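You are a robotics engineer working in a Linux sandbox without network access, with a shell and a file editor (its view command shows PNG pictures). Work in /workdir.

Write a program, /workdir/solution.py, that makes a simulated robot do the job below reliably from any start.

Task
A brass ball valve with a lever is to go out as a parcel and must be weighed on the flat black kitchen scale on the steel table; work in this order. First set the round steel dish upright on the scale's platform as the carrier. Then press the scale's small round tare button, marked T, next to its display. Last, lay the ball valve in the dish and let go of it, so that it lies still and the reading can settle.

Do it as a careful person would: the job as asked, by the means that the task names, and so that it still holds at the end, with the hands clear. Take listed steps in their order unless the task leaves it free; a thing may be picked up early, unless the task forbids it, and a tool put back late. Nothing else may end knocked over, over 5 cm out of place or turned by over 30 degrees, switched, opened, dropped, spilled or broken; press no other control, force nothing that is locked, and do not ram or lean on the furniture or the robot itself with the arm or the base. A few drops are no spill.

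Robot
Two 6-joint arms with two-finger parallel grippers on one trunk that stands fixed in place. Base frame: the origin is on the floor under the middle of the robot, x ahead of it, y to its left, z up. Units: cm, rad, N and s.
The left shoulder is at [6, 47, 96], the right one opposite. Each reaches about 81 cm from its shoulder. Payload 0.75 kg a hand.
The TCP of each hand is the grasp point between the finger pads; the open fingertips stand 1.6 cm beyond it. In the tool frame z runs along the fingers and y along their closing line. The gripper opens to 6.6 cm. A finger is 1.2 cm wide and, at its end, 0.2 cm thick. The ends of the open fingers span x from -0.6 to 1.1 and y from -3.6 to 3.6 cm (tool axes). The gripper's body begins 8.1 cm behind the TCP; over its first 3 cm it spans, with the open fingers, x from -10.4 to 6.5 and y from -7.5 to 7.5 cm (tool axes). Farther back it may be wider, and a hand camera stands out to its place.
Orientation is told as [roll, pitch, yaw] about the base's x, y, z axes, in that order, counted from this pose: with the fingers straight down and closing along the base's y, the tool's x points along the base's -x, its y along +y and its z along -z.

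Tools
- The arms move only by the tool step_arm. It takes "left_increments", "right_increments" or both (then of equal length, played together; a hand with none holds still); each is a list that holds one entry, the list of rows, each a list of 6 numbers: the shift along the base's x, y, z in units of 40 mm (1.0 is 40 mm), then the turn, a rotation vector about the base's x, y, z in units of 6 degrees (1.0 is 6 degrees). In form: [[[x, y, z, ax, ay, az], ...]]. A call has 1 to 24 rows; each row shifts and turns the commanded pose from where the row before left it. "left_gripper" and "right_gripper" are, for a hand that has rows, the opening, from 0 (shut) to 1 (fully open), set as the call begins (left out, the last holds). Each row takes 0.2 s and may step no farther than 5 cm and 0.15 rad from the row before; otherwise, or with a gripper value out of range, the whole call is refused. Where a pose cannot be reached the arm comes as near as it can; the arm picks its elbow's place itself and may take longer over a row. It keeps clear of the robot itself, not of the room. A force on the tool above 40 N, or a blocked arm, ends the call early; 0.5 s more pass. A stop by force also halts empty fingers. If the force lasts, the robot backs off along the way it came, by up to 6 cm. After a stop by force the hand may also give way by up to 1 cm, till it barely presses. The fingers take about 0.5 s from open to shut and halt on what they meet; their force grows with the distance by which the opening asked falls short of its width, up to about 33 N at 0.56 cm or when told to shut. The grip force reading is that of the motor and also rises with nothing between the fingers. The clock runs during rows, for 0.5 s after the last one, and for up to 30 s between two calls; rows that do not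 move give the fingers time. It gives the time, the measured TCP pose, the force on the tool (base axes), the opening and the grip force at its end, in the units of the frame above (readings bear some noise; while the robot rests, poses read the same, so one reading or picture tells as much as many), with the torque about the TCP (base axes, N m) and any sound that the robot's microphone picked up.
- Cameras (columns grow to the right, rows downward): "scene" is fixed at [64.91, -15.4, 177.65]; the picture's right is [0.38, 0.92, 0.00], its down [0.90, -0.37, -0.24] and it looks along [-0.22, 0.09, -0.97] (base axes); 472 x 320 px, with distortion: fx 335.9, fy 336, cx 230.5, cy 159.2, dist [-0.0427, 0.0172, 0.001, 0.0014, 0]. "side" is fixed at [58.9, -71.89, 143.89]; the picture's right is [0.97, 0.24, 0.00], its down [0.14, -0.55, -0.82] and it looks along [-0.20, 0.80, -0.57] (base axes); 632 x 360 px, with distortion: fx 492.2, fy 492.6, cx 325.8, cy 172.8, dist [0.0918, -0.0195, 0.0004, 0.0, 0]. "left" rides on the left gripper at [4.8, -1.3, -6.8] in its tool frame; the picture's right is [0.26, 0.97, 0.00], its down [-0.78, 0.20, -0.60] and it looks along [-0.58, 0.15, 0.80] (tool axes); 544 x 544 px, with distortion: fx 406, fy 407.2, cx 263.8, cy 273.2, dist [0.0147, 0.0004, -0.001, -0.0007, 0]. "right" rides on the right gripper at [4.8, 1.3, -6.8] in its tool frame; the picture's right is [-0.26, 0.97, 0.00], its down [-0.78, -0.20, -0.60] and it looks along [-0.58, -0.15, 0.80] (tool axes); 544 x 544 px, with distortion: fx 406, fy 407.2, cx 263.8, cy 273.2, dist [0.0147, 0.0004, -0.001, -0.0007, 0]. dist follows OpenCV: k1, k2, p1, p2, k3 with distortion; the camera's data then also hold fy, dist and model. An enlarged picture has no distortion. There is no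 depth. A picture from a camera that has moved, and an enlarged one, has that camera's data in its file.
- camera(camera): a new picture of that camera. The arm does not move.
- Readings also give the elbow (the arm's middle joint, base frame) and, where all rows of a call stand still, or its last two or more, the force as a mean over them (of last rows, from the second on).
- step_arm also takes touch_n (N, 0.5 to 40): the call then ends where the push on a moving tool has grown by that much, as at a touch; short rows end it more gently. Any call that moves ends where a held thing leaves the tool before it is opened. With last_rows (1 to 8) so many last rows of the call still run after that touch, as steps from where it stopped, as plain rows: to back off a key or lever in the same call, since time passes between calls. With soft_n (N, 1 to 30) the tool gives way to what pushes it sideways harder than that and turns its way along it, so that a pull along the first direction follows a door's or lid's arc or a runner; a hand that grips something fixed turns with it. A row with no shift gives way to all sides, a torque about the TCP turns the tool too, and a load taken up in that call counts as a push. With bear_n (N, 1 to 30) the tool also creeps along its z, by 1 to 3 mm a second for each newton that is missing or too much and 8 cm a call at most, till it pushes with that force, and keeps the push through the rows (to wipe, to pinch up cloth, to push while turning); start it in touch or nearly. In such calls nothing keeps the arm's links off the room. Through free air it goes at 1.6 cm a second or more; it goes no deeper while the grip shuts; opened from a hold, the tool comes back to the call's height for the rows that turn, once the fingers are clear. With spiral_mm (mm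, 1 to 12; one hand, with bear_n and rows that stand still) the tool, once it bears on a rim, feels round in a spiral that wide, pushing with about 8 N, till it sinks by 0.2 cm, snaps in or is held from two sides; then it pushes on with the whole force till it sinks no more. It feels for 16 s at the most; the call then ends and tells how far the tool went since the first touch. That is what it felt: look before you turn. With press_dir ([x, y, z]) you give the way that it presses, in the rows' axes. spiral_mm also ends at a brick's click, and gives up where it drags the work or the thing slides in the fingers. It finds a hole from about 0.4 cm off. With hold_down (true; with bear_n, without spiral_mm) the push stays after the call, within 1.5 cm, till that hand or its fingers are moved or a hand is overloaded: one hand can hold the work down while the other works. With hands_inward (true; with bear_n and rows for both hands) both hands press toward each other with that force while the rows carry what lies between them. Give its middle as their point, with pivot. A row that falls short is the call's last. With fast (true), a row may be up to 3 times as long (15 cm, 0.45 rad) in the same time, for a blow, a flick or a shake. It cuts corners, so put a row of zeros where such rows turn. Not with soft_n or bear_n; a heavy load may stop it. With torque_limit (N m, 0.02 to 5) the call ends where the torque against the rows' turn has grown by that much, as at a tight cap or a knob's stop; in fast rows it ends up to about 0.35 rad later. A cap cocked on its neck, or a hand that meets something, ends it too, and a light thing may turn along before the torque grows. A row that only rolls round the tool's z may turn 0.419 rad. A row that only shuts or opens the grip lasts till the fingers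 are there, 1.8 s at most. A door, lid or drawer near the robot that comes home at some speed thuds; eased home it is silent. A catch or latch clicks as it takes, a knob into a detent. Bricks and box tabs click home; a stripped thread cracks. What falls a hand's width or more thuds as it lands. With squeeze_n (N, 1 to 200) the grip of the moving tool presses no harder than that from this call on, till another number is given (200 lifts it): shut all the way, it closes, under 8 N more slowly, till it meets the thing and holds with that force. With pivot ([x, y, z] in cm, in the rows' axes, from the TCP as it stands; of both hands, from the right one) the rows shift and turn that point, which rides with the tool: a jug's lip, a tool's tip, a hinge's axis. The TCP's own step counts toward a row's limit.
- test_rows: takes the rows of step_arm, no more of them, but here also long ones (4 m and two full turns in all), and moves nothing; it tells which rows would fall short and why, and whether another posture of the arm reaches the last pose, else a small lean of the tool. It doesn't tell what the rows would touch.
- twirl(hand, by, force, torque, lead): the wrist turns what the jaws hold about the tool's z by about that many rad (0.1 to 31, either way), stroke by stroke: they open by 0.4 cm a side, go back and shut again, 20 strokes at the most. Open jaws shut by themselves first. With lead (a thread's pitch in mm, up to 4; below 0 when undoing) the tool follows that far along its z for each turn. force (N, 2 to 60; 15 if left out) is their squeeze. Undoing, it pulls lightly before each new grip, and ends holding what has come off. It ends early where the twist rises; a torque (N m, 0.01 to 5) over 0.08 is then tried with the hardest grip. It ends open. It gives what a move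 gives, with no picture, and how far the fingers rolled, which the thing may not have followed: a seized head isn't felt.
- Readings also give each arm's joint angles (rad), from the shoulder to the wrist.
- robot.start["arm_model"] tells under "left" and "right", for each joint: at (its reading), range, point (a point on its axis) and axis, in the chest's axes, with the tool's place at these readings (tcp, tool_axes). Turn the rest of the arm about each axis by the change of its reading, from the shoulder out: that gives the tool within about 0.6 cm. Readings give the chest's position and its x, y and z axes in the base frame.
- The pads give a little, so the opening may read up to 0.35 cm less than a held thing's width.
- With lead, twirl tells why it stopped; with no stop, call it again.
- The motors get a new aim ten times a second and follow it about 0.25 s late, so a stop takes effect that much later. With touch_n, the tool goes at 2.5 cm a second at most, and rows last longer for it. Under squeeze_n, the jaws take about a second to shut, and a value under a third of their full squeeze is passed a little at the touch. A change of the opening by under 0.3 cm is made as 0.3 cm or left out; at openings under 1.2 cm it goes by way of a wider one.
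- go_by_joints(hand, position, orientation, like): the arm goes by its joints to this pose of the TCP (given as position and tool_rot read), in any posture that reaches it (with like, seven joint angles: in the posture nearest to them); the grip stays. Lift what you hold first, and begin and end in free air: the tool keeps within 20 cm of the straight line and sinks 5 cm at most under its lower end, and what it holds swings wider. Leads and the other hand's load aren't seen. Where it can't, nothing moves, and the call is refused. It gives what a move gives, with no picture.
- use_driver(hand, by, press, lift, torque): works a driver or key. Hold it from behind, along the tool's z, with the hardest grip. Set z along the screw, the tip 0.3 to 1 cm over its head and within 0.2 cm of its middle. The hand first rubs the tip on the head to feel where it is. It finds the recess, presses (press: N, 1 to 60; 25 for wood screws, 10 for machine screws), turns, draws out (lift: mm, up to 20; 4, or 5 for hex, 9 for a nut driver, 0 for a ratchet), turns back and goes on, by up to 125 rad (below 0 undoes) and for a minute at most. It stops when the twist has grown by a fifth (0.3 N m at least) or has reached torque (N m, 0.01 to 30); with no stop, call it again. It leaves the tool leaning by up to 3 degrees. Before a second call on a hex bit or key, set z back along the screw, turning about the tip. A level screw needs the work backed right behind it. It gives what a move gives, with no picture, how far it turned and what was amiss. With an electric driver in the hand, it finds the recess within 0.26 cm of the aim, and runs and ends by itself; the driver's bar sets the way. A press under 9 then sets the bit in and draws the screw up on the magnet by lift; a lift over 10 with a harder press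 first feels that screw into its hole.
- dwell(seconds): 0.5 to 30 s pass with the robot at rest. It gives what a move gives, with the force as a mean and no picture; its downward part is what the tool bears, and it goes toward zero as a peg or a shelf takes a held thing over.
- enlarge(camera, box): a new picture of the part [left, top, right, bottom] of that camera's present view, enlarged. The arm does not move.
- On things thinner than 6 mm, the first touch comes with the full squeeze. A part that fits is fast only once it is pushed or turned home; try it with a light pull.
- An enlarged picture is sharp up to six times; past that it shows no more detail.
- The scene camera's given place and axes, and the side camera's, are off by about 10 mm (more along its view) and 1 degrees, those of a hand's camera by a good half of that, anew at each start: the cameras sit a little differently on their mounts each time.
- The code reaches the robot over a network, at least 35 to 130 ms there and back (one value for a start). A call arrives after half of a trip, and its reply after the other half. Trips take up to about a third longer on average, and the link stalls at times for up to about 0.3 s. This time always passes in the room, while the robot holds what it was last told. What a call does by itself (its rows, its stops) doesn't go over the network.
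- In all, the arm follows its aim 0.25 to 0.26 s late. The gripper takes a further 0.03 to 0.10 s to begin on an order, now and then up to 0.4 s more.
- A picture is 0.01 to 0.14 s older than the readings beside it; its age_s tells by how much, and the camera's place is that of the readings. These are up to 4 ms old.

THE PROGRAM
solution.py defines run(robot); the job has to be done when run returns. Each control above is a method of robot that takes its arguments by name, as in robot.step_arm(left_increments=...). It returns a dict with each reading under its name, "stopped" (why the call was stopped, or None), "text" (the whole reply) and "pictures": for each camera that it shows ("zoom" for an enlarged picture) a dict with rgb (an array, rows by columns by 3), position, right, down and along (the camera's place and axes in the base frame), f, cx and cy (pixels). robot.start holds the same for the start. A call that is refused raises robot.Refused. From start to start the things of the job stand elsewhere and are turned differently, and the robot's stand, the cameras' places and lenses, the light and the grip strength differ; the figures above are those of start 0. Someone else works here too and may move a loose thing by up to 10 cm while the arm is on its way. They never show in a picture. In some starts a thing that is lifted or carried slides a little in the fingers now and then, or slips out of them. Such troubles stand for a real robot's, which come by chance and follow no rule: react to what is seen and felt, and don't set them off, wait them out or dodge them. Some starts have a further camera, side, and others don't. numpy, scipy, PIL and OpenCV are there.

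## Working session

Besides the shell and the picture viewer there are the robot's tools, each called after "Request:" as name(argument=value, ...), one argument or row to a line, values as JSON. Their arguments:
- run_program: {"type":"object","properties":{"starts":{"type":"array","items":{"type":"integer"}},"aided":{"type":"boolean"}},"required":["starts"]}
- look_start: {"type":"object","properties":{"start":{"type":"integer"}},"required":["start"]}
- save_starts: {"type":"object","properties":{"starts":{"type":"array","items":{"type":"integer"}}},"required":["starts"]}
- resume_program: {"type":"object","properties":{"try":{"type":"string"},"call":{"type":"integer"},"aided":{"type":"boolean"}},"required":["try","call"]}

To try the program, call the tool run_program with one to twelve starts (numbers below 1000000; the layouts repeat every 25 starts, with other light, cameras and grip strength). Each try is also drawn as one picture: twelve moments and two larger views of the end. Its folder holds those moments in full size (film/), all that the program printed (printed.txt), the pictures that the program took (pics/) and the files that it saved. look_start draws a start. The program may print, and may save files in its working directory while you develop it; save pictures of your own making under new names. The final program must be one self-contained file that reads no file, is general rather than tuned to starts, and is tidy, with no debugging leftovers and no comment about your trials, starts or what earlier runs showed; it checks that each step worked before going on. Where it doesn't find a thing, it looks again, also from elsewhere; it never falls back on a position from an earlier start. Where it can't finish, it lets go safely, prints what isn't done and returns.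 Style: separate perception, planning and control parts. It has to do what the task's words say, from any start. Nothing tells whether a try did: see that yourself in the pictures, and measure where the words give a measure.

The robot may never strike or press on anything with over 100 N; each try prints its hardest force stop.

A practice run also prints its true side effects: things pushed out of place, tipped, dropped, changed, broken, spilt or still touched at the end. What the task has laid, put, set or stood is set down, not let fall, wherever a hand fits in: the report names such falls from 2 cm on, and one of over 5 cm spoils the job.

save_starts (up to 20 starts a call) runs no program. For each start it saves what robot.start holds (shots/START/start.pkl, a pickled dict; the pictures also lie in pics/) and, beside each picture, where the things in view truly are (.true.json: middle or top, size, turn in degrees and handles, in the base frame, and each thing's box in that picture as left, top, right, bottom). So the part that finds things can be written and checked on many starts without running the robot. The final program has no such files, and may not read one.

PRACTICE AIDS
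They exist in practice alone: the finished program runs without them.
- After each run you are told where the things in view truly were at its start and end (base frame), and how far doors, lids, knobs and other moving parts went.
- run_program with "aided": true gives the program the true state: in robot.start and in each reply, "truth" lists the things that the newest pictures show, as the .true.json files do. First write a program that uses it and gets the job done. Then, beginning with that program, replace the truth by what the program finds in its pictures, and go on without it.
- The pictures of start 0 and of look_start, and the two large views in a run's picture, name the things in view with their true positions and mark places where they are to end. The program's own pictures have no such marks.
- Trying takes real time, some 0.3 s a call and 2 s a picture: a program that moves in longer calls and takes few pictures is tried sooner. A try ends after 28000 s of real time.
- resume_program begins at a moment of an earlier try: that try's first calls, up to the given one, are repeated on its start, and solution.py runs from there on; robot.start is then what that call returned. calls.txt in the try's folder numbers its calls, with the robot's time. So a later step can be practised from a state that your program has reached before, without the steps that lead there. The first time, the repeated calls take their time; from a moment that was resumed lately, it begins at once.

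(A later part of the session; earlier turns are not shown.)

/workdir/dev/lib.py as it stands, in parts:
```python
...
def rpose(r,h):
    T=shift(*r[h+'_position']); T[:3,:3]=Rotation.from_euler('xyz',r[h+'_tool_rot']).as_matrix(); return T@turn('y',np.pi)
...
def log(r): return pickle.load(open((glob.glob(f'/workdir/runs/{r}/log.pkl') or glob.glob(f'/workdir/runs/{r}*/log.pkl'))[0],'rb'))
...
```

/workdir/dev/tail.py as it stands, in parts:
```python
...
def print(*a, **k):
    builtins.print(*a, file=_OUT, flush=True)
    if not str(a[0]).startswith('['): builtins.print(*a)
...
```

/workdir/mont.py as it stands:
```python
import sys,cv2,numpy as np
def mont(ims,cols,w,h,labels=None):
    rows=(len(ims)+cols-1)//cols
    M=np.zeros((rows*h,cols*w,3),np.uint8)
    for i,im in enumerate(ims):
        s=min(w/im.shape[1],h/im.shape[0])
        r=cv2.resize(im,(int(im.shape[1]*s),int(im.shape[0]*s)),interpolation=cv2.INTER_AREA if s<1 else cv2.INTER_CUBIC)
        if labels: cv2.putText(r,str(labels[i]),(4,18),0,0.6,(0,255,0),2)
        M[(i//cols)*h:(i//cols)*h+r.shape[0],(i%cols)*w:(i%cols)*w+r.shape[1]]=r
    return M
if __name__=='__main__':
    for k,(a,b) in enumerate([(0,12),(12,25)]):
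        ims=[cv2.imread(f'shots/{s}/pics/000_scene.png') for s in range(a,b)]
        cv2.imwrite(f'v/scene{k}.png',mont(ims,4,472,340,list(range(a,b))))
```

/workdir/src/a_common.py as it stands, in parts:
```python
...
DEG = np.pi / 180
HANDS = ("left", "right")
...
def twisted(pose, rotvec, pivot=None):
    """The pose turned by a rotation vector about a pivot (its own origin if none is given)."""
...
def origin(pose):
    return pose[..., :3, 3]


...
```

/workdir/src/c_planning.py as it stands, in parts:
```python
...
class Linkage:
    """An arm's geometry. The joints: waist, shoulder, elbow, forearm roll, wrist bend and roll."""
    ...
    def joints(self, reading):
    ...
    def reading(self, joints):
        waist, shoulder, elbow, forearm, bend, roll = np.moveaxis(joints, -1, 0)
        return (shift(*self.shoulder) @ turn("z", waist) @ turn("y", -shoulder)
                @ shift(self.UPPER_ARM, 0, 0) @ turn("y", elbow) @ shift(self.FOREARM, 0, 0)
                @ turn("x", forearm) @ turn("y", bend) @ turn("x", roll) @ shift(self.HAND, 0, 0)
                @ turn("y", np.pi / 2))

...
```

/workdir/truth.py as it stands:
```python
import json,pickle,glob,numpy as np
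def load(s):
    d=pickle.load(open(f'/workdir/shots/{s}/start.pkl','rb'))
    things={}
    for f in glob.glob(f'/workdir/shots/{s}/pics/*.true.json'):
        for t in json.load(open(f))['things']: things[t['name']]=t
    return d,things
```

```bash
cd /workdir && cat dev/fric2.py; cat dev/t_plan.py; cat dev/t_follow.py; ls runs runs/009*
```

```text
exec(open('/workdir/dev/fric.py').read().split("if __name__")[0])
rows=[]
for r in sorted(glob.glob('/workdir/runs/00[79]*')):
    r=r.split('/')[-1]; L=pickle.load(open(f'/workdir/runs/{r}/log.pkl','rb')); last={}
    for name,x in L:
        if name!='step_arm': continue
        a=x['args']; h='left' if 'left_increments' in a else 'right'
        lk=Linkage(np.add(x['chest position'],(6,47 if h=='left' else -47,0)))
        M=rpose(x,h); q=lk.joints(M); J=jac(lk,q)
        qc=lk.joints(x['aim'][h]) if x.get('aim') else None
        rows.append(dict(r=r,n=x['n'],h=h,q=q,J=J,qc=qc,F=np.array(x[h+'_contact_force']),M=np.array(x[h+'_wrist_torque']),st=x['stopped'],w=x[h+'_gripper_width'],s=lk.stretch(M),z=M[2,3],d=q-last.get(h,q),rows=len(a[h+'_increments'][0]),T=M)); last[h]=q
pickle.dump(rows,open('/tmp/fric2.pkl','wb'))
exec(open('/workdir/dev/lib.py').read())
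def true_world(T):
    w=World()
    s=T['kitchen scale']['centre']; w.scale=shift(s[0],s[1],86.8)
    d=T['steel parts dish']['centre']; w.dish=shift(d[0],d[1],85)
    v=T['ball valve']; w.valve=shift(v['centre'][0],v['centre'][1],86.75)@turn('z',v['yaw']*DEG)
    w.bottle=shift(s[0]+20,s[1]-44,85)@turn('z',np.pi/2)
    corners = np.concatenate([
            apply(w.scale, np.concatenate(rounded_box(np.zeros(3), SCALE_HALF, 2.0, 4.0))),
            apply(w.dish, circle((0, 0, 0), DISH_RIM, 24)),
            apply(level_frame(w.valve), circle((0, 0, 0), VALVE_HALF, 12))])
    w.proven_top = corners[:,:2].min(0),corners[:,:2].max(0)
    return w
def arms(): return {'left':Linkage((6,47,96)),'right':Linkage((6,-47,96))}
def ps(T): return '%s yaw %.0f'%(origin(T),heading(T)/DEG)
def tf(t):
    if isinstance(t,Spin): return 'SPIN %s from %s to %s lean %.0f cost %.1f'%(t.hand,origin(t.path[1]@inverse(FINGERTIP)),origin(t.path[-1]@inverse(FINGERTIP)),np.arccos(-t.path[0][2,2])/DEG,t.cost)
    g=t.grip
    return '%s at %s lean %.0f askew %.0f open %.1f -> %s final %s cost %.1f'%(t.hand,origin(g.take),np.arccos(-g.take[2,2])/DEG,rotation_between(g.hold,g.take)[2]/DEG,g.opening,ps(t.place),t.final,t.cost)
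def spun(w,t):
    a,b=(origin(p@inverse(FINGERTIP)) for p in (t.path[1],t.path[-1])); ang=np.arctan2(np.cross(a,b)[2],a[:2]@b[:2])
    return level_frame(w.valve)@turn('z',ang)@inverse(level_frame(w.valve))@w.valve
def simulate(w,A,say=print,names=('dish','valve')):
    for name in names:
        for k in range(6):
            t0=time.time()
            try: t=plan_handling(A,w,name)
            except Setback as e: say('   FAIL',e); return False
            say('  ',name,tf(t),'%.1fs'%(time.time()-t0))
            if isinstance(t,Spin): w.valve=spun(w,t); continue
            setattr(w,name,t.place@inverse(level_frame(getattr(w,name)))@getattr(w,name))
            if t.final: break
        else: say('   LOOP'); return False
    return True
if __name__=='__main__':
  for s in map(int,sys.argv[1:]):
    d,T=load(s); w=true_world(T); A=arms()
    print('==',s,'scale',ps(w.scale),'dish',ps(w.dish),'valve',ps(w.valve))
    simulate(w,A)
exec(open('/workdir/dev/lib.py').read())
import re
def handview(x):
    k,p=list(x['pictures'].items())[0]; v=View(p); P=twisted(rpose(x['state'],k),x['skew'][k]); v.pose,v.pivot=P@x['mounts'][k],origin(P)
    for f in finger_corners(x['state'][k+'_gripper_width'],(0,5.5)): v.cover(apply(P,f.reshape(-1,3)))
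    return v,P
def cases(what,pat='009*'):
    for r in sorted(glob.glob('/workdir/runs/'+pat)):
        ns=[int(m) for m in re.findall(r'^\[(\d+) \d+s\]   follow\(\w+, %s'%what,open(r+'/trace.txt').read(),re.M)]
        if what=='valve' and r.endswith('009_start13'): ns+=[79,94]
        for name,x in log(r.split('/')[-1]):
            if x['n'] in ns and name=='camera': yield r.split('/')[-1],x
if __name__=='__main__':
  for r,x in cases('dish'):
    if r=='009_start24' and x['n']>130: continue
    v,P=handview(x); last=x['world']['dish']; t=time.time()
    o=dish_outline(apply(inverse(last),origin(v.pose))); out=[]
    for sp in (spreads(.3*DEG,.6,.25),):
        span=float(np.clip(.3*v.pixels_per_cm(origin(last)),2.5,16))
        ch=sp*np.random.default_rng(0).uniform(-2,2,(6000,8)); seeds=o.promising(v,last,ch,.7*span,14)
        fits=[o.refine(v,last,s,sp,1.5*span,0.2) for s in (np.zeros(8),*seeds)]
        c,s=max(fits,key=lambda f:f[1]-0.004*((f[0]/np.maximum(sp,1e-6))**2).sum()); out.append('%s %.2f'%(c[3:6],s))
    d=truth(x,'steel parts dish')
    print(r,x['n'],out,'seen %.2f'%v.shows(apply(last,o.points)).mean(),'true-last',d and np.array(d['centre'])[:2]-origin(last)[:2],'%.1fs'%(time.time()-t))
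runs:
003_start0
004_start10
005_start25
006_start32
007_start1
008_start1
009_start0
009_start13
009_start15
009_start2
009_start24
009_start7

runs/009_start0:
calls.txt
film
film.png
log.pkl
pics
printed.txt
solution.py
trace.txt

runs/009_start13:
calls.txt
film
film.png
log.pkl
pics
printed.txt
solution.py
trace.txt

runs/009_start15:
calls.txt
film
film.png
log.pkl
pics
printed.txt
solution.py
trace.txt

runs/009_start2:
calls.txt
film
film.png
log.pkl
pics
printed.txt
solution.py
trace.txt

runs/009_start24:
calls.txt
film
film.png
log.pkl
pics
printed.txt
solution.py
trace.txt

runs/009_start7:
calls.txt
film
film.png
log.pkl
pics
printed.txt
solution.py
trace.txt
```

```bash
cd /workdir
cat > /tmp/s1.py <<'E'
exec(open('/workdir/dev/lib.py').read())
for r in sorted(glob.glob('/workdir/runs/009*')):
    r=r.split('/')[-1]; L=log(r); way={h:np.zeros(6) for h in HANDS}; last={}; seg={h:[[]] for h in HANDS}
    for name,x in L:
        if name!='step_arm': continue
        a=x['args']; h='left' if 'left_increments' in a else 'right'
        lk=Linkage(np.add(x['chest position'],(6,47 if h=='left' else -47,0)))
        M=rpose(x,h); q=lk.joints(M)
        if x['stopped']: seg[h].append([]); last[h]=q; continue
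        rows=np.array(a[h+'_increments'][0]); A=x['aim'][h]
        # direction of the last commanded motion
        qs=[lk.joints(A)]; P=A.copy()
        for row in rows[::-1]:
            P=twisted(P,-row[3:]*6*DEG); P[:3,3]-=row[:3]*4; qs.append(lk.joints(P))
        qs=np.array(qs)
        for j in range(6):
            k=np.flatnonzero(abs(qs[:,j]-qs[0,j])>0.02)
            if len(k): way[h][j]=np.sign(qs[0,j]-qs[k[0],j])
        G=(30.585*np.cos(q[1])+30.005*np.cos(q[1]-q[2]))/50
        w=x[h+'_gripper_width']; loaded=0.1<w<3.9
        give=np.array([.002,0,.007,.002,.004,.002])*way[h]; give[1]=G*(.0295+.01*loaded+.021*way[h][1])
        if len(rows)>5: seg[h][-1].append(origin(A)-origin(lk.reading(q+give)))
    for h in HANDS:
        print(r,h,' | '.join('%d %s sd %.2f'%(len(s),np.median(s,0),np.std(np.array(s)[:,2])) for s in seg[h][:5] if s))
E
python /tmp/s1.py; grep -h "stopped at" runs/009*/printed.txt | sed 's/call [0-9]*//' | cut -c1-260 | sed 's/[0-9]\+/N/g' | sort | uniq -c
```

```text
009_start0 left 24 [ 0.16 -0.3  -0.84] sd 0.21
009_start0 right 21 [ 0.24  0.17 -0.43] sd 0.18
009_start13 left 13 [ 0.14 -0.17 -0.96] sd 0.22
009_start13 right 112 [ 0.4   0.08 -0.5 ] sd 0.10
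009_start15 left 24 [ 0.1  -0.26 -0.82] sd 0.12
009_start15 right 15 [ 0.25  0.07 -0.66] sd 0.11 | 7 [-0.18 -0.25 -2.14] sd 0.29 | 7 [-0.38 -0.07 -1.6 ] sd 0.15 | 8 [-0.39 -0.02 -1.78] sd 0.11
009_start2 left 229 [ 0.21  0.13 -0.52] sd 0.09
009_start2 right 171 [ 0.22  0.11 -0.84] sd 0.05
009_start24 left 21 [ 0.06 -0.25 -0.87] sd 0.15
009_start24 right 14 [ 0.24  0.32 -0.51] sd 0.09 | 8 [-0.03  0.01 -1.45] sd 0.08 | 8 [-0.19 -0.15 -1.96] sd 0.12 | 8 [-0.04 -0.21 -1.27] sd 0.14 | 10 [-0.22 -0.1  -1.59] sd 0.16
009_start7 left 13 [ 0.12 -0.25 -0.88] sd 0.10
009_start7 right 14 [ 0.03  0.22 -0.52] sd 0.15
     19    !! stopped at  stopped in row N (right hand): the force on the tool passed its limit at N N (the readings are from after the stop); the commanded pose is now the measured one
```

```bash
cd /workdir && cp -r src src_run009 && python - <<'E'
exec(open('/workdir/dev/lib.py').read())
seen=set()
import re
for r in sorted(glob.glob('/workdir/runs/00*')):
    try: L=log(r.split('/')[-1])
    except Exception as e: continue
    for name,x in L:
        t=x.get('text','')
        for l in t.split('\n'):
            if 'commanded' in l or 'reach' in l or 'short' in l:
                k=re.sub(r'[-\d.]+','N',l)
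                if k not in seen: seen.add(k); print(r[-12:],x.get('stopped') is not None,l[:300])
E
grep -v "^Setback" runs/009_start2/printed.txt | tail -5 | cut -c1-300; cat runs/009_start0/calls.txt | head -5
```

```text
s/003_start0 False left hand out of reach, approached as far as the arm can: row 2 (row 2: the arm is stretched; short by 1.8 cm and 0.07 rad)
s/003_start0 False right hand out of reach, approached as far as the arm can: row 1 (row 1: the arm is stretched; short by 0.5 cm and 0.017 rad)
/005_start25 True stopped in row 3 (right hand): the force on the tool changed by as much as was asked; the commanded pose now lies on the row's line, as far along as the tool got
   !! heard 47 click
   !! heard 69 thud, thud
calls 678 clock 1225.7
1 3.1 s step_arm
2 5.0 s step_arm
3 5.1 s camera
4 12.1 s camera
5 12.7 s cameraTraceback (most recent call last):
  File "<stdin>", line 7, in <module>
ValueError: too many values to unpack (expected 2)
```

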